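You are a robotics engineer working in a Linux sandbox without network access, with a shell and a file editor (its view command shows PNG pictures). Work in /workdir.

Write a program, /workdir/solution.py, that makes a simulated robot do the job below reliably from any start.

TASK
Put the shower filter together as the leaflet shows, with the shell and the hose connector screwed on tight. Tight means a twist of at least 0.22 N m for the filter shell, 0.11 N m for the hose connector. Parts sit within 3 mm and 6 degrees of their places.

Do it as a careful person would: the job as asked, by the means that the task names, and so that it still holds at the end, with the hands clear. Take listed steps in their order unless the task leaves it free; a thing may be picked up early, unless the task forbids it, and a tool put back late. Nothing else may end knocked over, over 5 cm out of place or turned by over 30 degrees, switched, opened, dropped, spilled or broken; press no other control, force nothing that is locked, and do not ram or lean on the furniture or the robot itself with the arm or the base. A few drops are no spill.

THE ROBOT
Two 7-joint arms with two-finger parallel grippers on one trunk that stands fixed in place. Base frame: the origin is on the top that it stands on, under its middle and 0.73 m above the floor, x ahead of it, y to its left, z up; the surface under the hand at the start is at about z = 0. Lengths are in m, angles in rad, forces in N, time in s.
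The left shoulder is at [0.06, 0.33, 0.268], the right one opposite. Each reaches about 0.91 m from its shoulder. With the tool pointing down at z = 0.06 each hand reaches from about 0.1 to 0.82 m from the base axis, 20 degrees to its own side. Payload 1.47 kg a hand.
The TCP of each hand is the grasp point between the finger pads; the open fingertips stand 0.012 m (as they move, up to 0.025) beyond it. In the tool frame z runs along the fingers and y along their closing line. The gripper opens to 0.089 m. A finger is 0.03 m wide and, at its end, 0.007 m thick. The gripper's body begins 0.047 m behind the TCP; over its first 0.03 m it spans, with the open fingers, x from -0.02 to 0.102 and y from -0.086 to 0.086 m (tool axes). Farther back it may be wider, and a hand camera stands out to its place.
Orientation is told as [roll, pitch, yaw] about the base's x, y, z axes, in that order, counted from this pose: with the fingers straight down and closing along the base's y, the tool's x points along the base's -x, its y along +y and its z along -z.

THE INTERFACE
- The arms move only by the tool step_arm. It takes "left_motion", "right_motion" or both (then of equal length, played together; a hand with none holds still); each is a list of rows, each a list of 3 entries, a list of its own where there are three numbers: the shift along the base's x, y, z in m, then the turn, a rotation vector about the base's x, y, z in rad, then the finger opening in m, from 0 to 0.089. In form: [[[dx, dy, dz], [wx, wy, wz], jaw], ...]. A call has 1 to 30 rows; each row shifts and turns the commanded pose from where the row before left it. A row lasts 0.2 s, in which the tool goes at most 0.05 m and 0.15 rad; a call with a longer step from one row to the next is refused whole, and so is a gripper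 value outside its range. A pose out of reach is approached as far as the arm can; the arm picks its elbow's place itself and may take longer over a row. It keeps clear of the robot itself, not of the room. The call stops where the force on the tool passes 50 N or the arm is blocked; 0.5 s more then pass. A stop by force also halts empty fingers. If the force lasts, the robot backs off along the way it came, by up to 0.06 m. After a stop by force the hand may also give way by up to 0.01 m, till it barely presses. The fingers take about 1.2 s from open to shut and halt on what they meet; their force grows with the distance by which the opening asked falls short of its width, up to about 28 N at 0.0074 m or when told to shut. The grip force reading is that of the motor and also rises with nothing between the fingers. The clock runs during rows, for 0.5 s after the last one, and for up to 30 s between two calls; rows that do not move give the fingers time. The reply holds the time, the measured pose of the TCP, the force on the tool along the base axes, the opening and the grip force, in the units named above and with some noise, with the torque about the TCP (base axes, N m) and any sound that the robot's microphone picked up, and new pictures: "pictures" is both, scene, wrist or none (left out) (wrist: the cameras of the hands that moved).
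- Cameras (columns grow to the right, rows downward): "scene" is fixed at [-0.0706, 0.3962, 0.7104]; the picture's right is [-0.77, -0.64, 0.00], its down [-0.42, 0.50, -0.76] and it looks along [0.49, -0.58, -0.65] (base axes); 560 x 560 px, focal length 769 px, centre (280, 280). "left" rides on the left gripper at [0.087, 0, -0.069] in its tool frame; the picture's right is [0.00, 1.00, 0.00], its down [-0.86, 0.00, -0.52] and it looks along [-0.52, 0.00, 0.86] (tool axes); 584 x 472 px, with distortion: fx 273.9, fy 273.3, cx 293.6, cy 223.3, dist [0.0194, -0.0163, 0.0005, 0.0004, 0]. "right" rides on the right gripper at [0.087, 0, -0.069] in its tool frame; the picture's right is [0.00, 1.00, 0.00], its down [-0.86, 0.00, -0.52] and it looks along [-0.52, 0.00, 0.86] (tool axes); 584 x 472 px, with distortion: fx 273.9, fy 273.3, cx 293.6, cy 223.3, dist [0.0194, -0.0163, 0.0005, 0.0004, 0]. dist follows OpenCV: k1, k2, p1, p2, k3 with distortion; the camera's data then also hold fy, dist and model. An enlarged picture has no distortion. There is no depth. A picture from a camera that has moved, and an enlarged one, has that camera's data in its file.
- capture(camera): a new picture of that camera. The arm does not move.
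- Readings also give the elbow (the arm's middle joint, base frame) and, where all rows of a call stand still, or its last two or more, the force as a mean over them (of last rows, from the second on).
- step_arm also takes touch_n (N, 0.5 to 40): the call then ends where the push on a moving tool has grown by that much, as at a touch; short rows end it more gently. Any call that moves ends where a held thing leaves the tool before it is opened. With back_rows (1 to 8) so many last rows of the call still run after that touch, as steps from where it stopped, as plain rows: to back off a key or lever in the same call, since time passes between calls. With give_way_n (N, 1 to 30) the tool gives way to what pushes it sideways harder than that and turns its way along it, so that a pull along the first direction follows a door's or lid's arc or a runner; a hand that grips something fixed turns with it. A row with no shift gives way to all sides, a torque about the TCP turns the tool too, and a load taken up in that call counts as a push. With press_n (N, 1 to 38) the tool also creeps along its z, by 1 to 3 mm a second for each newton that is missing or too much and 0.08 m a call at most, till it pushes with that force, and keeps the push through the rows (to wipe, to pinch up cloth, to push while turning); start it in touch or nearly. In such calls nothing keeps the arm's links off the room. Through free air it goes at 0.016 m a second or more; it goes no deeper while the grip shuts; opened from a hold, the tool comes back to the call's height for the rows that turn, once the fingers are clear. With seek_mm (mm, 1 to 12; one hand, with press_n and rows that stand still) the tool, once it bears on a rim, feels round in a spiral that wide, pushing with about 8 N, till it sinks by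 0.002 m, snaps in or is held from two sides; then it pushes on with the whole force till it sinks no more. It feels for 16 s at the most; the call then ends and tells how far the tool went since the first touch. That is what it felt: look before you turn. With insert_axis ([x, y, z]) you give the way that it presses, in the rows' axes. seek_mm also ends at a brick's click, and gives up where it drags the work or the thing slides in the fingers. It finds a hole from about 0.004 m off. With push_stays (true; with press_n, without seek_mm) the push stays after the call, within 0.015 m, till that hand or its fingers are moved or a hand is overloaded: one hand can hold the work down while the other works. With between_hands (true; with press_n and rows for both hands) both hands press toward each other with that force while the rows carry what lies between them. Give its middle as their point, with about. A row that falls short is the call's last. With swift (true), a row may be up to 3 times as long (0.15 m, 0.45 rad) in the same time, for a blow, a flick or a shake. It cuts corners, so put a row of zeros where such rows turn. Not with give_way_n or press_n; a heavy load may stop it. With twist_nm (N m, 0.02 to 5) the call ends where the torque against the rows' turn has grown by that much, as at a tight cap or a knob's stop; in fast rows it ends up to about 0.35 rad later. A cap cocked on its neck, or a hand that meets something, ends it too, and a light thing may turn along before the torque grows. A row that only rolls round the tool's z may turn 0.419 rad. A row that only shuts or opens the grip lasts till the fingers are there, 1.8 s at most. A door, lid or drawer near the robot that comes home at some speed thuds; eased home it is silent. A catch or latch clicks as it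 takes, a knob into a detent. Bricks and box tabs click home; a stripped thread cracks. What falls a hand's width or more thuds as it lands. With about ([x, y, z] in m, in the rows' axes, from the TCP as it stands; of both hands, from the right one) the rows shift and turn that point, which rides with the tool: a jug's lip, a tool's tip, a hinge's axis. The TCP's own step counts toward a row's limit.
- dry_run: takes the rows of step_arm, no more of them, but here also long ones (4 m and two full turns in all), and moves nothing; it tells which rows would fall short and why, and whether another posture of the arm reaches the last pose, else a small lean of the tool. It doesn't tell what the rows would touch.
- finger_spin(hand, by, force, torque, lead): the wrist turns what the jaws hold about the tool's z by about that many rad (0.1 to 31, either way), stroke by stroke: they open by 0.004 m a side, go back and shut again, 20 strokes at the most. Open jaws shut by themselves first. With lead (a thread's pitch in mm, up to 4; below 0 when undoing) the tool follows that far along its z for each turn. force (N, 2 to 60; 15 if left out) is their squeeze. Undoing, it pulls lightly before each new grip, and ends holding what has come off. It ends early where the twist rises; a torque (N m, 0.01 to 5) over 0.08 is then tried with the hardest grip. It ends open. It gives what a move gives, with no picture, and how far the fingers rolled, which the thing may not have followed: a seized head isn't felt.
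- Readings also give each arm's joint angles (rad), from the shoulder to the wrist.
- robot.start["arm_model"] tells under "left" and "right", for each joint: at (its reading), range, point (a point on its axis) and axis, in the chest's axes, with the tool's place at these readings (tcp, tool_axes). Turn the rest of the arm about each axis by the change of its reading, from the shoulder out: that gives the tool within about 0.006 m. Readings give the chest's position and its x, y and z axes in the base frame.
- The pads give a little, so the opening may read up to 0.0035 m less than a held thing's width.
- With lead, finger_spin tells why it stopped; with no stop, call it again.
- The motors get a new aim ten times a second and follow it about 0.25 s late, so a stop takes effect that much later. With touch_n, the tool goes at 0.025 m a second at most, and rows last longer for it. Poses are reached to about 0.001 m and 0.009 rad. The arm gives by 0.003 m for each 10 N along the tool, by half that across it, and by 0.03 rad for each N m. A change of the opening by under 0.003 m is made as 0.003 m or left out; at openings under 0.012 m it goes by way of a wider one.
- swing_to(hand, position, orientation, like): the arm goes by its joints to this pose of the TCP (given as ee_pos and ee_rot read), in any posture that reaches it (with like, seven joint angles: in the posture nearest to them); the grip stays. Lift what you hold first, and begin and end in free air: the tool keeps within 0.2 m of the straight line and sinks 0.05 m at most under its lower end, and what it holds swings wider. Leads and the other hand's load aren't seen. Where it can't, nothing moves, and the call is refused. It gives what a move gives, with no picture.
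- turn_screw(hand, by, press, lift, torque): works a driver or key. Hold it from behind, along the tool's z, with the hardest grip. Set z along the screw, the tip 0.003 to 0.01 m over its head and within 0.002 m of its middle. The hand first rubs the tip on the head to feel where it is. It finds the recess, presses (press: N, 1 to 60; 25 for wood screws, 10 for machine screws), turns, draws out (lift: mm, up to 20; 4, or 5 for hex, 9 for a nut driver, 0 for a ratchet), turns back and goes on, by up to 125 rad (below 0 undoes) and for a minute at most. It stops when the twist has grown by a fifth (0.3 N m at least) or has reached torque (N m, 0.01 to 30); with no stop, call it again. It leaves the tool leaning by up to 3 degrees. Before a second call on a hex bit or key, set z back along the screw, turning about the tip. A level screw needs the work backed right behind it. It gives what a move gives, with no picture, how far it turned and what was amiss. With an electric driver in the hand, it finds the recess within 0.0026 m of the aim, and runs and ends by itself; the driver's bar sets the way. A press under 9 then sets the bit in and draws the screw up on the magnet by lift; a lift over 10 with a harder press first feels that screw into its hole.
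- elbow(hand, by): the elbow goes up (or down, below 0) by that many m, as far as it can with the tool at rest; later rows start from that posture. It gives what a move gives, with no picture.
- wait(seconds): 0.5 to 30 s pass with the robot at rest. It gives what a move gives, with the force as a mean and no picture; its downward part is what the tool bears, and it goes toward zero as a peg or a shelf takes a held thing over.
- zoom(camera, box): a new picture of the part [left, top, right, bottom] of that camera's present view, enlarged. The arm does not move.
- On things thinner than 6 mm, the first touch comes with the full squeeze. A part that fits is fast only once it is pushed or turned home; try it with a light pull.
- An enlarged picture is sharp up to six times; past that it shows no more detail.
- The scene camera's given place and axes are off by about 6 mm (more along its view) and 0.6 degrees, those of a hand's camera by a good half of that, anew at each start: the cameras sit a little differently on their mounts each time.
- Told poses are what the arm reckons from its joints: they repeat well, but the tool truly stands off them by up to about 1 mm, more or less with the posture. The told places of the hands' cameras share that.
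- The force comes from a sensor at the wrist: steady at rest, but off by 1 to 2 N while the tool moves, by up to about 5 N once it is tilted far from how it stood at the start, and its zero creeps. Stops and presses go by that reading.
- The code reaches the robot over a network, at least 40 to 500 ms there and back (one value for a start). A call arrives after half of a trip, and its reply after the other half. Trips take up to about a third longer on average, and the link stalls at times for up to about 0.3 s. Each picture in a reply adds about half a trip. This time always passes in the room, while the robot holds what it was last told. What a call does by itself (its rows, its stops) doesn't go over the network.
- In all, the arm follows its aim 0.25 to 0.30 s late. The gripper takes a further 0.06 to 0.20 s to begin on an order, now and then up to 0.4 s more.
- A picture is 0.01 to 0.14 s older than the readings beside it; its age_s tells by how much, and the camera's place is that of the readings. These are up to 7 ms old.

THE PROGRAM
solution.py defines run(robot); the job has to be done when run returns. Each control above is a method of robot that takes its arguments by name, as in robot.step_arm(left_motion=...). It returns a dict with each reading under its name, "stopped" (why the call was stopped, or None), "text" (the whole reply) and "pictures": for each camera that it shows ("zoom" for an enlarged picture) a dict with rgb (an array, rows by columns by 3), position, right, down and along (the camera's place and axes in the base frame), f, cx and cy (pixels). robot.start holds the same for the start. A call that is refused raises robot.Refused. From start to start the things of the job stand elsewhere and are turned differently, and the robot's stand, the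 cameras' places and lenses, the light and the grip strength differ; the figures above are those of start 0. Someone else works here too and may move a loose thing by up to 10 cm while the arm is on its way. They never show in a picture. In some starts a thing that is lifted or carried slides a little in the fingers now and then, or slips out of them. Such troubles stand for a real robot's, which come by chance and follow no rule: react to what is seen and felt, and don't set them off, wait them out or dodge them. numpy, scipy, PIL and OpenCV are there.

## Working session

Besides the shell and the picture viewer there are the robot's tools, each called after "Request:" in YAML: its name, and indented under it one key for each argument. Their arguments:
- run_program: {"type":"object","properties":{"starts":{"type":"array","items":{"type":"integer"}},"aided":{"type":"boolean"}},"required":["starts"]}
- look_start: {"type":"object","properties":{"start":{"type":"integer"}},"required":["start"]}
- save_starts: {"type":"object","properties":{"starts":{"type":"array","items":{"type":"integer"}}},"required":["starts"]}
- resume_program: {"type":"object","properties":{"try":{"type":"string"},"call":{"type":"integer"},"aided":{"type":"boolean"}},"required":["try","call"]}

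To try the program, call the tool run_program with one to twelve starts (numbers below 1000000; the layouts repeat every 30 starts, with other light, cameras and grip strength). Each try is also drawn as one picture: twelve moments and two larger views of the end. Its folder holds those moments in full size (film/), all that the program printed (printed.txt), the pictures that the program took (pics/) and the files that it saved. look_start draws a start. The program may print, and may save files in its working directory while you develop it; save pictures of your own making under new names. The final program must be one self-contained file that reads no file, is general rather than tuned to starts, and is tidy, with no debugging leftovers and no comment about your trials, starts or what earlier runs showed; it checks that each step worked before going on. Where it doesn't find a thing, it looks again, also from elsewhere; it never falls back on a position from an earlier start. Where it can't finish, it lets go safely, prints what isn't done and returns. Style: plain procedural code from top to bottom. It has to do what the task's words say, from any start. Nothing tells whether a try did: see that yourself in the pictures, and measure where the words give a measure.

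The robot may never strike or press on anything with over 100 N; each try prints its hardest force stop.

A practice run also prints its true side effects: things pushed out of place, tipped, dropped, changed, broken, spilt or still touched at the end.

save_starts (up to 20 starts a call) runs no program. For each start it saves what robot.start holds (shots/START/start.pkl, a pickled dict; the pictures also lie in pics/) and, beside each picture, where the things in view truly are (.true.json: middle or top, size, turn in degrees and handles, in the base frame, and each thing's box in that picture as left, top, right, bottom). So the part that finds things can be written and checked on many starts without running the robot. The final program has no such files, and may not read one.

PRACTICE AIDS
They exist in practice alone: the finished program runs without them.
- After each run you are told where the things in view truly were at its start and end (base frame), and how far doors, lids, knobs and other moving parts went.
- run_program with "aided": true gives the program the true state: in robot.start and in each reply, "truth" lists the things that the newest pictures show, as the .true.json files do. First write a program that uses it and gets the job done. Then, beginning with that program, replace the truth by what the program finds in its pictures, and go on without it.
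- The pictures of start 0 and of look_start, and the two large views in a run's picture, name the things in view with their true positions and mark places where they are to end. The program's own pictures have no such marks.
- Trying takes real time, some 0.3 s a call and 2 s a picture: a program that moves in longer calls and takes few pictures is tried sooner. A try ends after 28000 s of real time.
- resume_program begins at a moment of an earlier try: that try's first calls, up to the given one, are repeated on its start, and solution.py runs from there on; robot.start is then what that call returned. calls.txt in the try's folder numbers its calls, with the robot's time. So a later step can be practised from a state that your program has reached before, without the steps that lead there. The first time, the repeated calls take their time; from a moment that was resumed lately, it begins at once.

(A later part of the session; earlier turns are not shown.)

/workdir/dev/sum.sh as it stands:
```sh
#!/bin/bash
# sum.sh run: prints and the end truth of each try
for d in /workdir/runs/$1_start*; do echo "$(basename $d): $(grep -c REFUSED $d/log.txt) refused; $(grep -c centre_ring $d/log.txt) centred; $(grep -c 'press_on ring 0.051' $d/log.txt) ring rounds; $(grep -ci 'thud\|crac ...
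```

Request:
run_program:
  starts: [100,101,102,103,104,105]
  aided: true

```text
start 100: the program ran to its end; ended at 1416 s after 648 calls; force stops 0; side effects: none; picture: runs/052_start100/film.png
truly, at the start (base frame, m): filter cup middle [0.281, -0.043, 0.038], turned 111.0 degrees; strainer middle [0.28, 0.229, 0.035], turned 81.0 degrees; pleated cartridge middle [0.443, 0.196, 0.039], turned -101.0 degrees; sealing ring middle [0.269, -0.132, 0.02], turned -89.0 degrees; filter shell middle [0.399, -0.103, 0.045], turned -117.0 degrees; hose connector middle [0.386, 0.052, 0.028], turned 65.0 degrees; shower filter leaflet middle [0.596, -0.022, 0.133], turned -90.0 degrees; teal work board middle [0.322, -0.006, 0.009], turned -89.0 degrees
truly, at the end (base frame, m): filter cup middle [0.265, -0.009, 0.038], turned 77.0 degrees; strainer middle [0.266, -0.009, 0.059], turned -104.0 degrees; pleated cartridge middle [0.266, -0.009, 0.071], turned 169.0 degrees; sealing ring middle [0.265, -0.009, 0.053], turned -80.0 degrees; filter shell middle [0.265, -0.009, 0.09], turned 70.0 degrees; hose connector middle [0.265, -0.009, 0.13], turned 55.0 degrees; face cloth middle [0.462, 0.543, 0.018], its own corners [[0.52, 0.545, 0.003], [0.496, 0.441, 0.018], [0.442, 0.421, 0.029], [0.519, 0.659, 0.003]], 29% lying open
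The shell is tightened with 0.51 N m.
The connector is tightened with 0.24 N m.
The filter is put together.

start 101: the program ran to its end; ended at 1774 s after 871 calls; force stops 0; side effects: none; picture: runs/052_start101/film.png
truly, at the start (base frame, m): filter cup middle [0.277, 0.087, 0.038], turned -154.0 degrees; strainer middle [0.158, 0.183, 0.035], turned 135.0 degrees; pleated cartridge middle [0.379, 0.207, 0.039], turned 151.0 degrees; sealing ring middle [0.204, -0.077, 0.02], turned -91.0 degrees; filter shell middle [0.329, -0.158, 0.045], turned 87.0 degrees; hose connector middle [0.332, -0.086, 0.028], turned 37.0 degrees; shower filter leaflet middle [0.538, 0.001, 0.133], turned -89.0 degrees; teal work board middle [0.262, 0.046, 0.009], turned -91.0 degrees
truly, at the end (base frame, m): filter cup middle [0.255, 0.055, 0.038], turned 92.0 degrees; strainer middle [0.254, 0.053, 0.059], turned 90.0 degrees; pleated cartridge middle [0.254, 0.053, 0.072], turned 58.0 degrees; sealing ring middle [0.255, 0.055, 0.053], turned 172.0 degrees; filter shell middle [0.255, 0.055, 0.09], turned -122.0 degrees; hose connector middle [0.255, 0.055, 0.13], turned -21.0 degrees; face cloth middle [0.412, 0.543, 0.018], its own corners [[0.47, 0.545, 0.003], [0.446, 0.441, 0.018], [0.392, 0.421, 0.029], [0.469, 0.659, 0.003]], 29% lying open
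The shell is tightened with 0.46 N m.
The connector is tightened with 0.35 N m.
The filter is put together.

start 102: the program ran to its end; ended at 2271 s after 1048 calls; force stops 0; side effects: none; picture: runs/052_start102/film.png
truly, at the start (base frame, m): filter cup middle [0.375, -0.32, 0.028], turned 33.0 degrees; pleated cartridge middle [0.444, 0.075, 0.039], turned -97.0 degrees; sealing ring middle [0.257, -0.169, 0.02], turned -91.0 degrees; filter shell middle [0.365, -0.188, 0.045], turned -43.0 degrees; hose connector middle [0.363, -0.037, 0.028], turned -168.0 degrees; shower filter leaflet middle [0.59, -0.05, 0.133], turned -90.0 degrees; teal work board middle [0.314, -0.045, 0.009], turned -91.0 degrees
truly, at the end (base frame, m): filter cup middle [0.243, -0.062, 0.038], turned 82.0 degrees; pleated cartridge middle [0.244, -0.061, 0.071], turned -31.0 degrees; sealing ring middle [0.243, -0.062, 0.053], turned 15.0 degrees; filter shell middle [0.243, -0.062, 0.09], turned 113.0 degrees; hose connector middle [0.243, -0.062, 0.13], turned 19.0 degrees; face cloth middle [0.462, 0.493, 0.018], its own corners [[0.52, 0.495, 0.003], [0.496, 0.391, 0.018], [0.442, 0.371, 0.029], [0.519, 0.609, 0.003]], 29% lying open
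The shell is tightened with 0.46 N m.
The connector is tightened with 0.22 N m.
The filter is put together.

start 103: the program ran to its end; ended at 2155 s after 1143 calls; force stops 0; side effects: none; picture: runs/052_start103/film.png
truly, at the start (base frame, m): filter cup middle [0.29, 0.002, 0.038], turned 46.0 degrees; strainer middle [0.245, 0.184, 0.035], turned -159.0 degrees; pleated cartridge middle [0.451, -0.106, 0.039], turned 10.0 degrees; sealing ring middle [0.265, -0.125, 0.02], turned -90.0 degrees; filter shell middle [0.351, -0.203, 0.045], turned -151.0 degrees; hose connector middle [0.429, -0.004, 0.028], turned 36.0 degrees; teal work board middle [0.32, 0.0, 0.009], turned -90.0 degrees; shower filter leaflet middle [0.599, -0.009, 0.133], turned -90.0 degrees
truly, at the end (base frame, m): filter cup middle [0.221, 0.053, 0.038], turned -134.0 degrees; strainer middle [0.222, 0.053, 0.059], turned 125.0 degrees; pleated cartridge middle [0.222, 0.053, 0.071], turned 3.0 degrees; sealing ring middle [0.222, 0.053, 0.053], turned 167.0 degrees; filter shell middle [0.221, 0.053, 0.09], turned 12.0 degrees; hose connector middle [0.221, 0.053, 0.13], turned 149.0 degrees; face cloth middle [0.462, 0.543, 0.018], its own corners [[0.52, 0.545, 0.003], [0.496, 0.441, 0.018], [0.442, 0.421, 0.029], [0.519, 0.659, 0.003]], 29% lying open
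The shell is tightened with 0.44 N m.
The connector is tightened with 0.22 N m.
The filter is put together.

start 104: the program ran to its end; ended at 1270 s after 624 calls; force stops 0; side effects: none; picture: runs/052_start104/film.png
truly, at the start (base frame, m): filter cup middle [0.319, 0.089, 0.038], turned 8.0 degrees; strainer middle [0.23, 0.002, 0.035], turned 43.0 degrees; pleated cartridge middle [0.45, 0.139, 0.039], turned 72.0 degrees; sealing ring middle [0.247, -0.137, 0.02], turned -93.0 degrees; filter shell middle [0.357, -0.184, 0.045], turned 18.0 degrees; hose connector middle [0.439, 0.05, 0.028], turned -65.0 degrees; shower filter leaflet middle [0.595, -0.046, 0.133], turned -91.0 degrees; teal work board middle [0.309, -0.015, 0.009], turned -93.0 degrees
truly, at the end (base frame, m): filter cup middle [0.255, -0.008, 0.038], turned -95.0 degrees; strainer middle [0.255, -0.008, 0.059], turned 167.0 degrees; pleated cartridge middle [0.255, -0.008, 0.071], turned -104.0 degrees; sealing ring middle [0.255, -0.008, 0.053], turned 117.0 degrees; filter shell middle [0.255, -0.008, 0.09], turned -7.0 degrees; hose connector middle [0.255, -0.008, 0.13], turned -136.0 degrees; face cloth middle [0.462, 0.493, 0.018], its own corners [[0.52, 0.495, 0.003], [0.496, 0.391, 0.018], [0.442, 0.371, 0.029], [0.519, 0.609, 0.003]], 29% lying open
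The shell is tightened with 0.64 N m.
The connector is tightened with 0.23 N m.
The filter is put together.

start 105: the program ran to its end; ended at 1317 s after 615 calls; force stops 0; side effects: none; picture: runs/052_start105/film.png
truly, at the start (base frame, m): filter cup middle [0.343, 0.29, 0.038], turned -9.0 degrees; strainer middle [0.171, 0.113, 0.035], turned 158.0 degrees; pleated cartridge middle [0.302, 0.027, 0.039], turned 32.0 degrees; sealing ring middle [0.215, -0.075, 0.02], turned -90.0 degrees; filter shell middle [0.388, 0.055, 0.045], turned 128.0 degrees; hose connector middle [0.336, 0.206, 0.028], turned 107.0 degrees; shower filter leaflet middle [0.555, 0.056, 0.133], turned -90.0 degrees; face cloth middle [0.412, 0.593, 0.018], its own corners [[0.469, 0.595, 0.003], [0.446, 0.492, 0.018], [0.392, 0.471, 0.029], [0.469, 0.71, 0.003]], 29% lying open; teal work board middle [0.27, 0.05, 0.009], turned -90.0 degrees
truly, at the end (base frame, m): filter cup middle [0.328, -0.125, 0.038], turned 45.0 degrees; sealing ring middle [0.328, -0.125, 0.053], turned 83.0 degrees; filter shell middle [0.328, -0.125, 0.09], turned -104.0 degrees; hose connector middle [0.328, -0.125, 0.13], turned -101.0 degrees; face cloth middle [0.412, 0.593, 0.018], its own corners [[0.469, 0.595, 0.003], [0.446, 0.492, 0.018], [0.392, 0.471, 0.029], [0.469, 0.71, 0.003]], 29% lying open
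The shell is tightened with 0.41 N m.
The connector is tightened with 0.22 N m.
The filter is put together.
```

```bash
cd /workdir && dev/sum.sh 052 2>&1 | tail -60; wc -l src/*.py
```

```text
052_start100: 8 refused; 0 centred; 0 ring rounds; 0 sounds;  648 1416 END cpu 785 rss 389
 467 1042 PRINT Trying again: the cup with shell is not where it was seen.
052_start101: 30 refused; 2 centred; 2 ring rounds; 1 sounds;  871 1773 END cpu 296 rss 388
 126 208 .swing l [353.3 26.1 300.3] [0.13 0.53 1.52] F[-1.5 -0.4 0.5] M[0.08 -0.20 0.10] w0.0 g23 stra[324 -43 25] y132 t112 cup[432 -268 30] y141 t90 heard: thud stopped (left hand): the held thing left the tool
 126 208 PRINT Trying again: the left arm was stopped on its way (stopped (left hand): the held thing left the tool; the commanded pose is now the measured one).
 206 362 PRINT Trying again: the strainer is not where it was seen.
 349 650 PRINT Trying again: the cartridge did not come up with the hand.
 371 700 PRINT Trying again: the cartridge is not in the hand as it should be.
052_start102: 11 refused; 0 centred; 0 ring rounds; 2 sounds; 1048 2271 END cpu 582 rss 438
 59 130 PRINT Trying again: the strainer did not come up with the hand.
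 156 329 PRINT Trying again: the cartridge did not come up with the hand.
 221 476 PRINT Trying again: the cartridge did not come up with the hand.
 260 549 PRINT Trying again: the cartridge is not in the hand as it should be.
 564 1216 PRINT Trying again: the left hand finds no free way to its work.
 585 1272 PRINT Trying again: the left hand finds no free way to its work.
 606 1328 PRINT Trying again: the left hand finds no free way to its work.
 636 1394 PRINT Trying again: the left hand finds no free way to its work.
 673 1475 PRINT Trying again: the connector is not where it was seen.
 707 1554 PRINT Trying again: the left hand finds no free way to its work.
 732 1617 PRINT Trying again: the connector did not come up with the hand.
 776 1720 .swing r [313.0 13.3 176.8] [0.00 0.01 -1.76] F[-0.5 -0.2 0.0] M[0.00 -0.08 -0.01] w0.0 g21 conn[321 1 23] y15 t109 cup[242 -61 38] y-165 t0 heard: thud stopped (right hand): the held thing left the tool
 776 1720 PRINT Trying again: the right arm was stopped on its way (stopped (right hand): the held thing left the tool; the commanded pose is now the measured one).
 827 1826 .swing l [228.7 -112.9 171.6] [0.03 0.01 -1.88] F[-0.6 -0.2 0.7] M[0.02 -0.08 -0.04] w0.0 g19 conn[308 -147 23] y81 t109 cup[242 -61 38] y-165 t0 heard: thud stopped (left hand): the held thing left the tool
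 827 1826 PRINT Trying again: the left arm was stopped on its way (stopped (left hand): the held thing left the tool; the commanded pose is now the measured one).
 869 1909 PRINT Trying again: the right arm was stopped on its way (stopped (right hand): the held thing left the tool; the commanded pose is now the measured one).
052_start103: 9 refused; 0 centred; 1 ring rounds; 1 sounds; 1143 2155 END cpu 540 rss 435
 114 220 .swing r [278.7 89.4 180.8] [0.00 0.00 2.62] F[-0.6 -0.3 0.1] M[0.05 -0.08 0.00] w11.3 g0 heard: thud
 115 220 PRINT Trying again: the right arm was stopped on its way (stopped (right hand): the held thing left the tool; the commanded pose is now the measured one).
 253 460 PRINT Trying again: the cartridge is not in the hand as it should be.
 541 1022 PRINT Trying again: the connector is not where it was seen.
 560 1053 PRINT Trying again: the connector is not where it was seen.
 579 1096 PRINT Trying again: the connector is not where it was seen.
 598 1128 PRINT Trying again: the connector is not where it was seen.
 629 1178 PRINT Trying again: the connector is not where it was seen.
 648 1225 PRINT Trying again: the connector is not where it was seen.
 667 1258 PRINT Trying again: the connector is not where it was seen.
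 686 1290 PRINT Trying again: the connector is not where it was seen.
 705 1334 PRINT Trying again: the connector is not where it was seen.
 748 1404 PRINT Trying again: the connector is not in the hand as it should be.
 796 1493 PRINT Trying again: the connector is not where it was seen.
 849 1579 PRINT Trying again: the connector cannot be set straight on the cup.
 887 1657 PRINT Trying again: the connector is not where it was seen.
 930 1733 PRINT Trying again: the connector is not where it was seen.
 985 1826 PRINT Trying again: the connector is not in the hand as it should be.
052_start104: 5 refused; 1 centred; 1 ring rounds; 0 sounds;  624 1270 END cpu 206 rss 392
052_start105: 1 refused; 0 centred; 1 ring rounds; 0 sounds;  615 1316 END cpu 242 rss 404
  217 src/a_head.py
  125 src/b_vision.py
  207 src/c_arm.py
  101 src/d_move.py
  371 src/e_find.py
  527 src/f_steps.py
 1548 total
```

```bash
cd /workdir && cat src/a_head.py src/b_vision.py
```

```text
"""Assemble the shower filter: cup, strainer, cartridge, sealing ring, shell, hose connector."""
import contextlib
import itertools
from types import SimpleNamespace

import cv2
import numpy as np
from scipy import ndimage
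from scipy.spatial.distance import cdist
from scipy.spatial.transform import Rotation

UP = np.array([0.0, 0.0, 1.0])
SIDE = {"left": 1, "right": -1}
OTHER = {"left": "right", "right": "left"}
TOOL_DOWN = np.diag([-1.0, 1.0, -1.0])
CAMERA_PLACE = np.array([0.087, 0, -0.069, 0])
CAMERA_TILT = np.array([[0.856, 0, 0.517, 0], [0, 1, 0, 0], [-0.517, 0, 0.856, 0], [0, 0, 0, 1]])
MAST = np.array([[[-0.12, -0.03, 0.08], [0.077, 0.03, 0.11]], [[-0.057, -0.057, 0], [0.057, 0.057, 0.09]],
                 [[-0.15, -0.03, 0], [0.025, 0.03, 1.2]]])
OPEN = 0.089
GIVE = 0.00038
STATIONS = [(0.41, 0.2, 0.42, 0.0), (0.34, 0.17, 0.36, 0.5), (0.56, 0.42, 0.36, 0.0), (0.33, 0.22, 0.4, -2.6)]
BOARD_HALF = np.array([0.14, 0.25])
BOARD_TOP = 0.01
RAILS = np.array([-0.055, -0.125, 0.0]), np.array([0.04, 0.022, 0.017])
LEAFLET = np.array([0.193, 0.42, 0.265])

# Every part is a body of revolution. Its half section is a list of corners in mm:
# (radius, height, whether the corner shows as an edge, colour of the face up to the next corner).
# A pose is (middle of the foot, unit axis).
SECTIONS = {
    "cup": [(0, 0, 0, ""), (21.5, 0, 0, ""), (21.5, 13, 1, "white"), (29.8, 20.2, 1, "white"),
            (29.8, 25.6, 1, "blue"), (29.8, 37.4, 1, "white"), (29.8, 39.8, 1, "white"), (26.2, 39.8, 0, "white"),
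            (26.2, 55.8, 1, "white"), (23.4, 55.8, 1, "white"), (23.4, 24, 0, "white"), (0, 24, 0, "")],
    "strainer": [(0, 0, 0, "blue"), (22.85, 0.4, 1, "blue"), (22.85, 7.4, 1, "blue"), (21, 8.2, 1, "white"),
                 (11.5, 8.3, 1, "blue"), (5.9, 8.3, 0, "blue"), (6, 48.8, 1, "blue"), (0, 50, 0, "")],
    "cartridge": [(6.6, 0.4, 1, "green"), (22.3, 0.4, 1, "green"), (22.3, 5.6, 1, "cream"), (22.3, 52.3, 1, "green"),
                  (22.3, 57.2, 1, "green"), (6.6, 57.2, 1, "")],
    "ring": [(26.6, 0.3, 1, "red"), (29.8, 0.3, 1, "red"), (29.8, 5.8, 1, "red"), (26.6, 5.8, 1, "red")],
    "shell": [(0, 52, 0, "white"), (26.5, 45, 0, "white"), (26.5, 0, 1, "white"), (29.8, 0, 1, "white"),
              (29.8, 47.5, 1, "white"), (10.1, 59.3, 1, ""), (10.1, 68.8, 1, ""), (0, 68.8, 0, "")],
    "connector": [(0, 14, 0, ""), (10.8, 14, 0, "steel"), (10.8, 0, 1, ""), (14.7, 0, 1, "steel"),
                  (14.7, 14.5, 1, "steel"), (10, 21.2, 1, ""), (8.6, 21.2, 0, "steel"), (8.6, 34, 1, "steel"),
                  (5, 35, 1, "steel"), (0, 35, 0, "")],
}
ORDER = ["strainer", "cartridge", "ring", "shell", "connector"]
SYMMETRIC = ["cartridge", "ring"]
STAGES = ["cup"] + [f"cup with {name}" for name in ORDER]
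SEAT = {"cup": 0.0, "strainer": 0.024, "cartridge": 0.032, "ring": 0.04, "shell": 0.046, "connector": 0.1025}
ENTERED = {"strainer": 0.052, "cartridge": 0.052, "ring": 0.1, "shell": 0.06, "connector": 0.112}
LOWERED = {"strainer": 0.02, "cartridge": 0.028, "ring": 0.0905, "shell": 0.051, "connector": 0.103}

TIGHT = {"shell": 0.22, "connector": 0.11}
TWIST = {"shell": 0.38, "connector": 0.22}
STIFFNESS = 7.0
LONG_STROKE, SHORT_STROKE = 4.2, 0.4
HOLD_BEARINGS = [-1.7, -1.57, -1.85, -1.35]
SITE = np.array([[0.2, -0.2], [0.33, 0.06]])
HOLD_LANE = np.array([[-0.11, 0.0], [0.11, 0.25]])
HOVER = 0.07
MOST_SETBACKS = 16

# Height, radius, main colour and its height, and the grasp: width, height, depth behind the fingertips.
SIZES = {
    "cup": (0.056, 0.03, "white", 0.036, 0.059, 0.034, 0.011),
    "strainer": (0.05, 0.023, "blue", 0.015, 0.012, 0.042, 0.008),
    "cartridge": (0.058, 0.0225, "green", 0.05, 0.044, 0.042, 0.011),
    "ring": (0.006, 0.03, "red", 0.003, 0.035, 0.0026, 0.0),
    "shell": (0.069, 0.03, "white", 0.036, 0.059, 0.036, 0.012),
    "connector": (0.035, 0.015, "steel", 0.017, 0.03, 0.01, 0.007),
    "cup with strainer": (0.074, 0.03, "white", 0.036, 0.059, 0.034, 0.011),
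    "cup with cartridge": (0.09, 0.03, "green", 0.087, 0.059, 0.036, 0.008),
    "cup with ring": (0.09, 0.03, "green", 0.087, 0.059, 0.036, 0.008),
    "cup with shell": (0.115, 0.03, "white", 0.075, 0.059, 0.08, 0.012),
    "cup with connector": (0.1375, 0.03, "white", 0.075, 0.059, 0.089, 0.009),
}
HEIGHT, RADIUS, MAIN_COLOUR, COLOUR_HEIGHT, WIDTH, GRASP_HEIGHT, GRASP_DEPTH = (
    dict(zip(SIZES, column)) for column in zip(*SIZES.values()))

# Doubts about a pose: sideways, up (for a camera, along its view) and in its turn.
FREE, RESTING, LEVEL, MOUNT = (0.004, 0.003, 0.15), (0.004, 0.0005, 0.15), (0.004, 1e-6, 1e-6), (0.003, 0.006, 0.006)
SEEN, CLEAR = 0.25, 0.42
FIELDS = {}

# Each colour is a stretch in the plane (log red/green, log blue/green): its two ends and its width.
BOARD_COLOUR = np.array([-0.36, -0.01])
COLOURS = {
    "blue": ((-0.22, 0.2), (-0.74, 0.55), 0.08), "teal": ((-0.28, -0.03), (-0.5, 0.0), 0.06),
    "green": ((-0.29, -0.22), (-0.63, -0.39), 0.07), "white": ((-0.03, -0.01), (0.03, -0.07), 0.055),
    "wood": ((0.12, -0.23), (0.4, -0.52), 0.055), "yellow": ((0.04, -0.52), (0.22, -1.2), 0.06),
    "red": ((0.5, -0.12), (1.3, -0.27), 0.12), "cream": ((-0.04, -0.12), (0.15, -0.3), 0.07),
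    "steel": ((-0.08, -0.03), (0.03, -0.07), 0.07),
}


class Setback(Exception):
    """A step did not work and has to be tried anew."""


# ---------------------------------------------------------------- geometry

def unit(v):
    return np.asarray(v, float) / (np.linalg.norm(v, axis=-1, keepdims=True) + 1e-12)


def turn(vector):
    return cv2.Rodrigues(np.array(vector, float))[0]


def turn_vector(rot):
    return Rotation.from_matrix(rot).as_rotvec()


def frame(z, x):
    """Axes (as columns) with this z and an x as near as can be to the given one."""
    z = unit(z)
    x = np.asarray(x, float) + [1e-7, 2e-7, 0]
    x = unit(x - z * (x @ z))
    return np.stack([x, np.cross(z, x), z], 1)


def direction(bearing, tilt=np.pi / 2):
    return np.array([np.cos(bearing) * np.sin(tilt), np.sin(bearing) * np.sin(tilt), np.cos(tilt)])


def angle(a, b):
    return float(np.arccos(np.clip(np.dot(a, b), -1, 1)))


def middle(name, pose):
    return pose[0] + pose[1] * HEIGHT[name] / 2


def sections(name):
    """The half sections (corners in m, edge flags, colours) of a part or of the cup with the parts fitted so far."""
    seats = {name: 0} if name in SECTIONS else {part: SEAT[part] for part in ["cup"] + ORDER[:STAGES.index(name)]}
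    columns = [(seat, *zip(*SECTIONS[part])) for part, seat in seats.items()]
    return [(np.column_stack([r, z]) / 1000 + [0, seat], np.array(edge, bool), tint) for seat, r, z, edge, tint in columns]


def part_distance(name, pose, points):
    """Signed distance of points from a part's surface."""
    if name not in FIELDS:
        solid = np.zeros((1400, 800), np.uint8)
        for (corners, _, _), side in itertools.product(sections(name), (1, -1)):
            cv2.fillPoly(solid, [np.round(corners * [side, 1] * 8000 + [400, 120]).astype(np.int32)], 1)
        FIELDS[name] = (ndimage.distance_transform_edt(1 - solid) - ndimage.distance_transform_edt(solid)) / 8000
    offset = points - pose[0]
    z = offset @ pose[1]
    r = np.sqrt(np.maximum(np.einsum("...i,...i", offset, offset) - z * z, 0))
    zc, rc = np.clip(z, -0.014, 0.159), np.minimum(r, 0.049)
    near = FIELDS[name][(zc * 8000 + 120.5).astype(int), (rc * 8000 + 400.5).astype(int)]
    far = np.hypot(np.maximum(r - RADIUS[name], 0), z - np.clip(z, 0, HEIGHT[name]))
    return np.where(far > 0.01, np.maximum(near, far), near)


def circles(corners, spacing):
    """Points about `spacing` apart on circles (radius, height), their tangents and their circle's index."""
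    counts = np.maximum(4, (2 * np.pi * corners[:, 0] / spacing).astype(int))
    index = np.repeat(np.arange(len(corners)), counts)
    phi = np.concatenate([np.arange(n) * 2 * np.pi / n for n in counts])
    r, z = corners[index].T
    return np.stack([r * np.cos(phi), r * np.sin(phi), z], 1), np.stack([-np.sin(phi), np.cos(phi), 0 * z], 1), index


def surface(name, pose, spacing):
    """Points spread over a part's faces, with the colour and the outward normal of each."""
    rings, colours, slopes = [], [], []
    for corners, _, tints in sections(name):
        for a, b, tint in zip(corners, np.roll(corners, -1, 0), tints):
            n = max(1, round(np.linalg.norm(b - a) / spacing))
            rings += [a + (b - a) * (i + 0.5) / n for i in range(n)]
            colours += [tint] * n
            slopes += [unit(b - a)] * n
    points, tangents, index = circles(np.array(rings), spacing)
    dr, dz = np.array(slopes)[index].T[..., None]
    axes = frame(pose[1], [1, 0, 0])
    return pose[0] + points @ axes.T, np.array(colours)[index], (np.cross(tangents, UP) * dz - UP * dr) @ axes.T


def outline(name, pose, eye, spacing):
    """Points and tangents of a part's edges and of its silhouette as seen from `eye`."""
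    axes = frame(pose[1], eye - pose[0])
    ex, _, ez = (eye - pose[0]) @ axes
    lines = []
    for corners, edges, _ in sections(name):
        lines.append(circles(corners[edges], spacing)[:2])
        for a, b in zip(corners, np.roll(corners, -1, 0)):
            dr, dz = b - a
            cos = (dz * a[0] + dr * (ez - a[1])) / (dz * ex + 1e-12)
            if dz > 0.002 and abs(cos) < 1 and a[0] > 0:
                n = max(1, round(np.hypot(dr, dz) / spacing))
                r, z = (a + np.outer((np.arange(n) + 0.5) / n, b - a)).T
                for sin in np.sqrt(1 - cos * cos) * np.array([1, -1]):
                    lines.append((np.stack([r * cos, r * sin, z], 1), np.tile(unit([dr * cos, dr * sin, dz]), (n, 1))))
    points, tangents = (np.concatenate(column) for column in zip(*lines))
    return pose[0] + points @ axes.T, tangents @ axes.T


def rest_height(name, axis):
    """How high a part's middle is over a level top that it rests on."""
    r, z = np.vstack([section[0] for section in sections(name)]).T
    return -((z - HEIGHT[name] / 2) * axis[2] - r * np.hypot(*axis[:2])).min()


def lying_tilts(name):
    """The tilts at which a part can lie, one for each long side of its outline's hull; the longest comes first."""
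    hull = cv2.convexHull(np.float32(np.vstack([section[0] for section in sections(name)])))[:, 0]
    sides = sorted(np.roll(hull, -1, 0) - hull, key=lambda side: -np.linalg.norm(side))
    return [float(np.arctan2(dz, dr)) for dr, dz in sides if dz > 0.018]


def fingertip(jaw):
    """How far the fingertips stand beyond the TCP at this opening."""
    return float(np.interp(jaw, [0, 0.02, 0.044, 0.054, 0.07, 0.089], [0.0248, 0.025, 0.0232, 0.0218, 0.0185, 0.012]))


# ---------------------------------------------------------------- pictures

def make_view(picture, tool, jaw, mount, cast):
    """A picture with its camera; `mount` (shift, turn) and colour `cast` are that camera's running corrections."""
    rgb = picture["rgb"].astype(np.float32)
    return {"log": np.log(rgb + 20), "size": np.array(rgb.shape[1::-1]), "f": picture["f"],
            "centre": np.array([picture["cx"], picture["cy"]]) - 0.5, "place": np.array(picture["position"]),
            "axes": frame(picture["along"], picture["right"]), "tool": tool, "jaw": jaw, "mount": mount, "cast": cast}


def camera(view):
    return view["place"] + view["axes"] @ view["mount"][:3], view["axes"] @ turn(view["mount"][3:])


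def project(view, points):
    eye, axes = camera(view)
    local = (points - eye) @ axes
    return view["centre"] + view["f"] * local[..., :2] / np.maximum(local[..., 2:], 1e-3)


def scale_at(view, point):
    """Pixels per metre at a point."""
    eye, axes = camera(view)
    return view["f"] / max((point - eye) @ axes[:, 2], 0.03)


def in_picture(view, points, border=3):
    pixels = project(view, points)
    return np.all((pixels > border) & (pixels < view["size"] - 1 - border), axis=-1)


def sample(image, pixels):
    return cv2.remap(image, pixels.astype(np.float32), None, cv2.INTER_LINEAR, borderMode=cv2.BORDER_REPLICATE)


def visible(view, points, bodies):
    """Which points are in the picture and hidden neither by the fingers nor by `bodies` (name: pose)."""
    rays = unit(camera(view)[0] - points)
    seen = in_picture(view, points)
    for name, pose in bodies.items():
        nearest = np.einsum("ij,ij->i", middle(name, pose) - points, rays)
        miss = np.linalg.norm(points + rays * nearest[:, None] - middle(name, pose), axis=1)
        size = np.hypot(RADIUS[name], HEIGHT[name] / 2)
        test = seen & (miss < size) & (nearest > -size)
        steps = np.maximum(nearest[test] - size, 0)[:, None] + np.arange(0.001, 2 * size, 0.0013)
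        along = points[test, None] + steps[..., None] * rays[test, None]
        seen[test] = part_distance(name, pose, along).min(axis=1, initial=1) > -0.0003
    position, rot = view["tool"]
    start, way = (points - position) @ rot, rays @ rot + 1e-9
    half, tip = view["jaw"] / 2, fingertip(view["jaw"])
    for box in ([[-0.0165, half - 0.0005, -0.02], [0.0165, half + 0.009, tip + 0.001]],
                [[-0.0165, half, -0.02], [0.0165, half + 0.015, tip - 0.008]],
                [[-0.02, half - 0.01, -0.06], [0.02, half + 0.03, tip - 0.04]]):
        for side in (1, -1):
            cuts = (np.array(box)[:, None] * [1, side, 1] - start) / way
            seen &= np.maximum(cuts.min(0).max(1), 0) > cuts.max(0).min(1)
    return seen


def seen_edges(name, pose, view, others, spacing):
    """The visible edge points of a part, their pixels and their normals in the picture."""
    points, tangents = outline(name, pose, camera(view)[0], spacing)
    seen = visible(view, points, {**others, name: pose})
    points, tangents = points[seen], tangents[seen]
    pixels = project(view, points)
    return points, pixels, unit(project(view, points + tangents * 1e-4) - pixels)[:, ::-1] * [1, -1]


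def gradients(view):
    if "gradients" not in view:
        smooth = cv2.GaussianBlur(view["log"], (0, 0), 1.0)
        view["gradients"] = cv2.Sobel(smooth, -1, 1, 0) / 8, cv2.Sobel(smooth, -1, 0, 1) / 8
    return view["gradients"]


def edge_strength(gx, gy, nx, ny, half):
    """0 to 1: how clear an edge with normal (nx, ny) these colour gradients make."""
    across = ((gx * nx + gy * ny) ** 2).sum(-1)
    return across / (across + half ** 2) * (across / ((gx * gx + gy * gy).sum(-1) + 1e-9)) ** 3


def match_edges(name, pose, view, others, reach):
    """For each edge point: the point, the way in which it is measured, its miss (m) and its clearness."""
    points, pixels, normals = seen_edges(name, pose, view, others, 0.0018)
    if not len(points):
        return points, points, np.zeros(0), np.zeros(0)
    eye, axes = camera(view)
    local = (points - eye) @ axes
    way = np.column_stack([normals, -(normals * local[:, :2]).sum(1) / local[:, 2]]) * view["f"] / local[:, 2:]
    span = max(reach * scale_at(view, points.mean(0)), 1.2)
    steps = np.arange(-round(8 * span), round(8 * span) + 1) / 4
    gx, gy = (sample(g, pixels[:, None] + steps[:, None] * normals[:, None]) for g in gradients(view))
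    nx, ny = normals[:, 0, None, None], normals[:, 1, None, None]
    strength = edge_strength(gx, gy, nx, ny, 0.06)
    steep = ((gx * nx + gy * ny) ** 2).sum(-1)
    steep = ndimage.gaussian_filter1d(steep, 2, axis=1, mode="nearest")
    peak = np.pad((steep[:, 1:-1] >= steep[:, :-2]) & (steep[:, 1:-1] >= steep[:, 2:]), ((0, 0), (1, 1)))
    best = np.argmax(peak * strength * steep ** 0.15 * np.exp(-0.5 * (steps / span) ** 2), axis=1)
    gain = np.linalg.norm(way, axis=1)
    return points, way @ axes.T / gain[:, None], steps[best] / gain, (peak * strength)[np.arange(len(best)), best]


def fit(name, pose, views, others, loose=FREE, mount=None, reaches=(0.002, 0.0015, 0.001, 0.0007, 0.0005, 0.0005)):
    """Pull a pose onto the pictures' edges; `loose` is its doubt (sideways, up, tilt). Corrects a given `mount` too."""
    spread = np.repeat([loose, (1e-8, 1e-8, 1e-8) if mount is None else MOUNT], [2, 1, 3], axis=1).ravel()
    moved = np.r_[np.zeros(6), np.zeros(6) if mount is None else mount]
    for reach in reaches:
        centre = middle(name, pose)
        system, pull = np.diag(spread ** -2.0), -moved / spread ** 2
        for view in views:
            points, way, miss, clear = match_edges(name, pose, view, others, reach)
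            eye, axes = camera(view)
            rows = np.hstack([way, np.cross(points - centre, way), -way @ axes, -np.cross(points - eye, way) @ axes])
            weight = clear / (1 + (miss / reach) ** 2) / (0.001 + 1.5 / scale_at(view, centre)) ** 2
            system += rows.T @ (rows * weight[:, None])
            pull += rows.T @ (weight * miss)
        change = np.linalg.solve(system, pull)
        moved += change
        axis = turn(change[3:6]) @ pose[1]
        pose = centre + change[:3] - axis * HEIGHT[name] / 2, axis
        if mount is not None:
            mount += change[6:]
    return pose
```

```bash
cd /workdir && cat src/c_arm.py src/d_move.py
```

```text
# ---------------------------------------------------------------- arm model and clearance

def load_arm(start, hand):
    told = {key: np.array(value, float) for key, value in start["arm_model"][hand].items()}
    chest, axes = np.array(start["chest position"]), np.array(start["chest axes"])
    tool = told["tool_axes"] @ axes
    return SimpleNamespace(at=told["at"], low=told["range"][:, 0], high=told["range"][:, 1],
                           point=chest + told["point"] @ axes, axis=unit(told["axis"] @ axes),
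                           tcp=chest + told["tcp"] @ axes, rot=frame(tool[2], tool[0]))


def forward(arm, joints):
    """For rows of joint angles: TCP, tool axes, joint points and joint axes."""
    rot, shift = np.tile(np.eye(3), (len(joints), 1, 1)), np.zeros((len(joints), 3))
    points, axes = [], []
    for point, axis, by in zip(arm.point, arm.axis, (joints - arm.at).T[..., None, None]):
        points.append(rot @ point + shift)
        axes.append(rot @ axis)
        skew = np.array([[0, -axis[2], axis[1]], [axis[2], 0, -axis[0]], [-axis[1], axis[0], 0]])
        rot = rot @ (np.eye(3) + np.sin(by) * skew + (1 - np.cos(by)) * (skew @ skew))
        shift = points[-1] - rot @ point
    return rot @ arm.tcp + shift, rot @ arm.rot, np.stack(points, 1), np.stack(axes, 1)


def solve(arm, joints, tool, rounds, relax=0.0):
    """Move rows of joint angles to a tool pose; `relax` draws them away from their ends. Also gives the misses."""
    for i in range(rounds):
        position, rot, points, axes = forward(arm, joints)
        miss = np.hstack([tool[0] - position, turn_vector(tool[1] @ rot.swapaxes(1, 2))])[..., None]
        jacobian = np.concatenate([np.cross(axes, position[:, None] - points), axes], 2).swapaxes(1, 2)
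        inverse = jacobian.swapaxes(1, 2) @ np.linalg.inv(jacobian @ jacobian.swapaxes(1, 2) + 2e-4 * np.eye(6))
        away = np.clip(joints, arm.low + 0.5, arm.high - 0.5) - joints - joints * [0, 0, 0.1, 0, 0, 0, 0]
        free = (relax * (i < rounds - 4) * away)[..., None]
        change = (free + inverse @ (miss - jacobian @ free))[..., 0]
        joints = np.clip(joints + change / np.maximum(1, abs(change).max(1, keepdims=True) / 0.4), arm.low, arm.high)
    return joints, abs(miss).max((1, 2))


def between(a, b, share):
    """The tool pose that lies this share of the straight way from a to b."""
    return a[0] + (b[0] - a[0]) * share, turn(turn_vector(b[1] @ a[1].T) * share) @ a[1]


def beads(a, b):
    """A row of balls (x, y, z, radius) from ball a to ball b."""
    return np.linspace(a, b, 2 + int(np.linalg.norm(np.subtract(a, b)[:3]) / a[3] / 1.2))


def block(low, high, radius):
    """Balls that fill a box."""
    grid = [np.linspace(a + radius, b - radius, int((b - a) / radius / 1.8 + 0.8)) for a, b in zip(low, high)]
    return np.array(list(itertools.product(*grid, [radius])))


def hand_balls(jaw):
    """The fingers, their links, the body with its back box, and the camera, in the tool frame."""
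    half, tip = jaw / 2, fingertip(jaw)
    knuckle = [0, 0.049 + 0.33 * jaw, -0.045 - 0.15 * jaw, 0.009]
    side = np.vstack([block([-0.016, half, tip - 0.038], [0.016, half + 0.007, tip], 0.0035),
                      beads([0, half + 0.008, tip - 0.015, 0.007], [0, half + 0.008, tip - 0.035, 0.007]),
                      beads([-0.008, half + 0.011, tip - 0.041, 0.007], [0.008, half + 0.011, tip - 0.041, 0.007]),
                      beads([0, half + 0.014, tip - 0.044, 0.008], knuckle), beads(knuckle, [0, 0.045, -0.078, 0.009]),
                      beads([0, 0.034, -0.066, 0.023], [0, 0.02, -0.13, 0.036])])
    return np.vstack([side, side * [1, -1, 1, 1], block([-0.022, -0.048, -0.062], [0.022, 0.048, -0.046], 0.008),
                      beads([0, 0, -0.07, 0.024], [0, 0, -0.18, 0.043]),
                      block([-0.057, -0.018, -0.121], [-0.045, 0.018, -0.077], 0.006),
                      beads([0.08, 0, -0.087, 0.008], [0.038, 0, -0.122, 0.008]),
                      block([-0.014, -0.014, -0.024], [0.014, 0.014, 0], 0.006) @ CAMERA_TILT + CAMERA_PLACE])


def arm_balls(arm, joints, carried):
    """For rows of joint angles: balls round the links, and the `carried` balls of the tool frame, in the room."""
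    position, rot, points, axes = forward(arm, joints)
    shoulder, elbow, wrist = points[:, 1], points[:, 3], points[:, 5]
    forearm = wrist + axes[:, 4] * ((elbow - wrist) * axes[:, 4]).sum(1, keepdims=True)
    centres, radii = [], []
    for a, b, sizes in ((shoulder * [1, 1, 0.1], shoulder, [0.075, 0.065, 0.075, 0.11]),
                        (shoulder, points[:, 2], [0.1, 0.08, 0.075, 0.075]), (elbow, forearm, [0.095, 0.08]),
                        (forearm, wrist, [0.07, 0.06, 0.055, 0.05, 0.05, 0.06, 0.075]),
                        (position - rot[..., 2] * 0.25, position - rot[..., 2] * 0.21, [0.06, 0.05])):
        centres += list(np.linspace(a, b, len(sizes)))
        radii += sizes
    centres = np.concatenate([np.stack(centres, 1), position[:, None] + carried[:, :3] @ rot.swapaxes(1, 2)], 1)
    return centres, np.r_[radii, carried[:, 3]]


def box_distance(points, low, high):
    outside = np.maximum(low - points, points - high)
    return np.linalg.norm(np.maximum(outside, 0), axis=-1) + np.minimum(outside.max(-1), 0)


def board_margin(job, points):
    """How far inside the board's edge points lie."""
    return (BOARD_HALF - abs((points - job.board[0]) @ job.board[1])[..., :2]).min(-1)


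def ground(job, points):
    return np.where(board_margin(job, points) > 0, BOARD_TOP, 0.0)


def leaflet_distance(job, points):
    local = (points - job.leaflet[0]) @ job.leaflet[1]
    return np.maximum(box_distance(local, LEAFLET * [0, -0.5, 0], LEAFLET * [1, 0.5, 1]), local @ [-0.883, 0, 0.47])


def room_distance(job, points, skip=()):
    """Distance of points from everything but the arms, the ground and the things named in `skip`."""
    gap = np.minimum.reduce([box_distance(points, *box) for box in MAST] + [leaflet_distance(job, points) - 0.002])
    low = points[..., 2] < 0.22
    near, lows = points[low], [gap[low]]
    lows += [part_distance(name, pose, near) for name, pose in job.parts.items() if name not in skip]
    lows += [box_distance((near - at) @ axes, -half, half) for name, (at, axes, half) in job.boxes.items()
             if name not in skip]
    gap[low] = np.minimum.reduce(lows)
    return gap


def clearance(job, centres, radii, skip=()):
    """The least room that sets of balls have; the ground's height is known well, so it needs less of it."""
    floor = np.where(board_margin(job, centres) > -radii - 0.004, BOARD_TOP, 0.0)
    return np.minimum(room_distance(job, centres, skip) - radii, 2 * (centres[..., 2] - radii - floor)).min(-1)


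def hand_clearance(job, tool, jaw, skip=()):
    balls = hand_balls(jaw)
    return clearance(job, tool[0] + balls[:, :3] @ tool[1].T, balls[:, 3], skip)


def arm_clearance(job, hand, joints, carried, skip=()):
    """The least room of an arm at rows of joint angles, toward the room, its own base and the other arm."""
    centres, radii = arm_balls(job.arm[hand], joints, carried)
    other = OTHER[hand]
    fixed, sizes = arm_balls(job.arm[other], joints_of(job, other)[None], tool_balls(job, other))
    gaps = clearance(job, centres[:, 4:], radii[4:], skip)
    for i, balls in enumerate(centres):
        gaps[i] = min(gaps[i], (cdist(balls, fixed[0]) - radii[:, None] - sizes).min(),
                      (cdist(balls[15:], balls[:4]) - radii[15:, None] - radii[:4]).min() + 0.03)
    return gaps


def tool_balls(job, hand):
    """The hand at its present opening, with what it holds."""
    balls = hand_balls(reading(job, hand, "gripper_width"))
    if job.held[hand]:
        points = surface(*job.held[hand], 0.012)[0]
        balls = np.vstack([balls, np.column_stack([points, np.full(len(points), 0.003)])])
    return balls


def postures(job, hand, tools):
    """Joint angles for the first tool pose from which the arm can run through the others; the best come first."""
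    arm, now = job.arm[hand], joints_of(job, hand)
    out = tools[0][0] - arm.point[0]
    upright = np.array([np.arctan2(out[1], out[0]) * arm.axis[0, 2], 0, 0, 2.2, 0, 1, 0])
    seeds = upright + np.random.default_rng(0).uniform(-1, 1, (48, 7)) * [1.5, 1, 1.2, 0.4, 2.8, 0.5, 3]
    seeds[:3] = upright + np.outer([-2, 0, 2], np.eye(7)[6])
    first, miss = solve(arm, np.vstack([now, seeds]), tools[0], 45, 0.3)
    first = first[miss < 0.001]
    if not len(first):
        return first
    joints, merit = first, np.full(len(first), np.inf)
    for a, b in zip(tools[:1] + tools, tools):
        count = 1 + int(max(np.linalg.norm(b[0] - a[0]) / 0.06, np.linalg.norm(turn_vector(b[1] @ a[1].T)) / 0.25))
        for i in range(count):
            joints, miss = solve(arm, joints, between(a, b, (i + 1) / count), 5)
            play = np.minimum(joints - arm.low, arm.high - joints).min(1)
            room = arm_clearance(job, hand, joints, np.zeros((0, 4)))
            ease = 6 * np.minimum(play, 0.3) + 30 * np.minimum(room, 0.04) + 2 * np.minimum(abs(joints[:, 5]), 0.4)
            merit = np.minimum(merit, np.where((miss < 0.001) & (play > 0.08) & (room > 0.008) & (joints[:, 3] > 0.85),
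                                               ease, -np.inf))
    merit -= 0.4 * abs(first[:, 2]) + 0.1 * abs(first[:, 4]) + 0.05 * abs(first - now).sum(1)
    order = np.argsort(-merit)
    return first[order[np.isfinite(merit[order])]]


def detours(arm, ends, side, rng):
    """Ways between two postures: the direct one, then lifted and drawn-in ones, then ones that stray from these."""
    yield ends
    places, count = forward(arm, ends)[0], 3 + int(abs(ends[1] - ends[0]).max() / 1.2)
    heights = 0.0, 0.18, 0.24, 0.3, 0.38, 0.12
    for stray, height, inward in itertools.product((0, 0.3, 0.6, 0.9), heights, (0, 0.6, 1)):
        stops, line = np.linspace(*ends, count), np.linspace(*places, count)
        line[:, 2] = np.maximum(line[:, 2], height)
        line[1:-1, :2] += inward * ([0.34, side * 0.22] - line[1:-1, :2]) + stray * rng.uniform(-0.1, 0.1, 2)
        line[[0, -1], :2] += stray * rng.uniform(-0.05, 0.05, (2, 2)) * (rng.random() < 0.5)
        stops[1:-1] += stray * rng.uniform(-1, 1, 7)
        way = np.vstack([ends[0], solve(arm, stops, (line, forward(arm, stops)[1]), 12)[0], ends[1]])
        yield np.clip(way, np.minimum(arm.low + 0.08, ends.min(0)), np.maximum(arm.high - 0.08, ends.max(0)))


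def route(job, hand, goal):
    """Joint angles to pass through on a free way to `goal`, or None; each search in vain lowers the room asked for."""
    arm, balls = job.arm[hand], tool_balls(job, hand)
    ends = np.array([joints_of(job, hand), goal])
    places, room = forward(arm, ends)[0], max(0.02 - 0.0007 * job.dead_ends[hand], 0.006)
    need = np.minimum(arm_clearance(job, hand, ends, balls) - 0.002, room)
    for way in detours(arm, ends, SIDE[hand], np.random.default_rng(job.dead_ends[hand])):
        fine = np.vstack([np.linspace(a, b, 2 + int(abs(b - a).max() / 0.07)) for a, b in zip(way, way[1:])])
        wanted = np.minimum((need + 0.2 * cdist(forward(arm, fine)[0], places)).min(1), room)
        batches = [slice(i, None, 4) for i in range(min(4, len(fine)))]
        if all(np.all(arm_clearance(job, hand, fine[batch], balls) >= wanted[batch]) for batch in batches):
            job.dead_ends[hand] = 0
            return way
    job.dead_ends[hand] += 1
    return None


# ---------------------------------------------------------------- moving

def reading(job, hand, name):
    return job.reply[f"{hand}_{name}"]


def joints_of(job, hand):
    return np.array(reading(job, hand, "joint angles"))


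def tool_of(job, hand):
    rot = Rotation.from_euler("xyz", reading(job, hand, "ee_rot")).as_matrix() @ TOOL_DOWN
    return np.array(reading(job, hand, "ee_pos")), rot


def shifted(tool, by):
    return tool[0] + by, tool[1]


def step(job, hand, shift=(0, 0, 0), spin=(0, 0, 0), rows=1, **options):
    """Shift and turn a hand in equal rows, keeping track of its commanded pose. Tells why it stopped, if it did."""
    row = [(np.array(shift) / rows).tolist(), (np.array(spin) / rows).tolist(), float(job.jaw[hand])]
    job.reply = job.robot.step_arm(**{f"{hand}_motion": [row] * rows}, **options)
    tool, force = tool_of(job, hand), np.array(reading(job, hand, "wrist_force"))
    job.aim[hand] = job.aim[hand][0] + shift, turn(spin) @ job.aim[hand][1]
    if "press_n" in options:
        job.aim[hand] = shifted(tool, -UP * GIVE * force[2])
    elif job.reply["stopped"] or np.linalg.norm(job.aim[hand][0] - tool[0]) > 0.0015 + GIVE * np.linalg.norm(force):
        job.aim[hand] = tool
    return job.reply["stopped"]


def move(job, hand, tool, pace=0.02, **options):
    """Go straight to a tool pose, `pace` metres a row."""
    shift, spin = tool[0] - job.aim[hand][0], turn_vector(tool[1] @ job.aim[hand][1].T)
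    rows = 1 + int(max(np.linalg.norm(shift) / pace, np.linalg.norm(spin) / 0.14))
    stopped = step(job, hand, shift, spin, min(rows, 30), **options)
    if stopped and "left the tool" in job.reply["text"] and not job.held[hand]:
        return move(job, hand, tool, pace, **options)
    return stopped


def grip(job, hand, jaw):
    job.jaw[hand] = jaw
    step(job, hand)
    return reading(job, hand, "gripper_width")


def swing(job, hand, joints, depth=0):
    """Go by the joints, in as many legs as it takes for each to be nearly straight. False if the robot refuses."""
    line = np.linspace(joints_of(job, hand), joints, 9)
    places, rots = forward(job.arm[hand], line)[:2]
    bow = abs(places - np.linspace(places[0], places[-1], 9)).max()
    if depth > 2 or (bow < 0.12 and places[:, 2].min() > places[[0, -1], 2].min() - 0.03):
        orientation = Rotation.from_matrix(rots[-1] @ TOOL_DOWN).as_euler("xyz")
        with contextlib.suppress(job.robot.Refused):
            job.reply = job.robot.swing_to(hand=hand, position=places[-1].tolist(), orientation=orientation.tolist(),
                                           like=joints.tolist())
            job.aim[hand] = tool_of(job, hand) if job.reply["stopped"] else (places[-1], rots[-1])
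            if job.reply["stopped"]:
                raise Setback(f"the {hand} arm was stopped on its way ({job.reply['stopped']})")
            return True
    return depth <= 2 and swing(job, hand, line[4], depth + 1) and swing(job, hand, joints, depth + 1)


def travel(job, hand, tools):
    """Bring a hand by a free way to the first tool pose, ready to run through the others. False if there is none."""
    for goal in postures(job, hand, tools)[:12:3]:
        way = route(job, hand, goal)
        if way is not None and all(swing(job, hand, b) for a, b in zip(way, way[1:]) if abs(b - a).max() > 0.01):
            return True
    return False


def tool_down(position, bearing):
    """The tool pointing down, its camera on the side given by `bearing`."""
    return np.array(position, float), frame(-UP, direction(bearing))


def park(job, hand):
    tool = tool_down([0.33, SIDE[hand] * 0.52, 0.33], SIDE[hand] * 0.6)
    if np.linalg.norm(tool_of(job, hand)[0] - tool[0]) > 0.02 and not travel(job, hand, [tool]):
        raise Setback(f"the {hand} arm has no free way to the side")


def look(job, hand, point, radius):
    """An enlarged picture of the surroundings of a point by a hand's camera."""
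    tool = tool_of(job, hand)
    x, y, z = ((point - tool[0]) @ tool[1] - CAMERA_PLACE[:3]) @ CAMERA_TILT[:3, :3].T
    at, half = np.array([293, 223]) + 274 * np.array([y, -x]) / max(z, 0.03), 274 * radius / max(z, 0.03)
    box = np.clip([at - [1.2 * half, half], at + [1.2 * half, half]], 0, [584, 472]).astype(int)
    if min(box[1] - box[0]) < 30:
        raise Setback(f"the {hand} camera does not have its work in view")
    return zoom(job, hand, box.ravel().tolist())


def zoom(job, hand, box):
    picture = job.robot.zoom(camera=hand, box=box)["pictures"]["zoom"]
    return make_view(picture, tool_of(job, hand), reading(job, hand, "gripper_width"), job.mount[hand], job.cast[hand])
```

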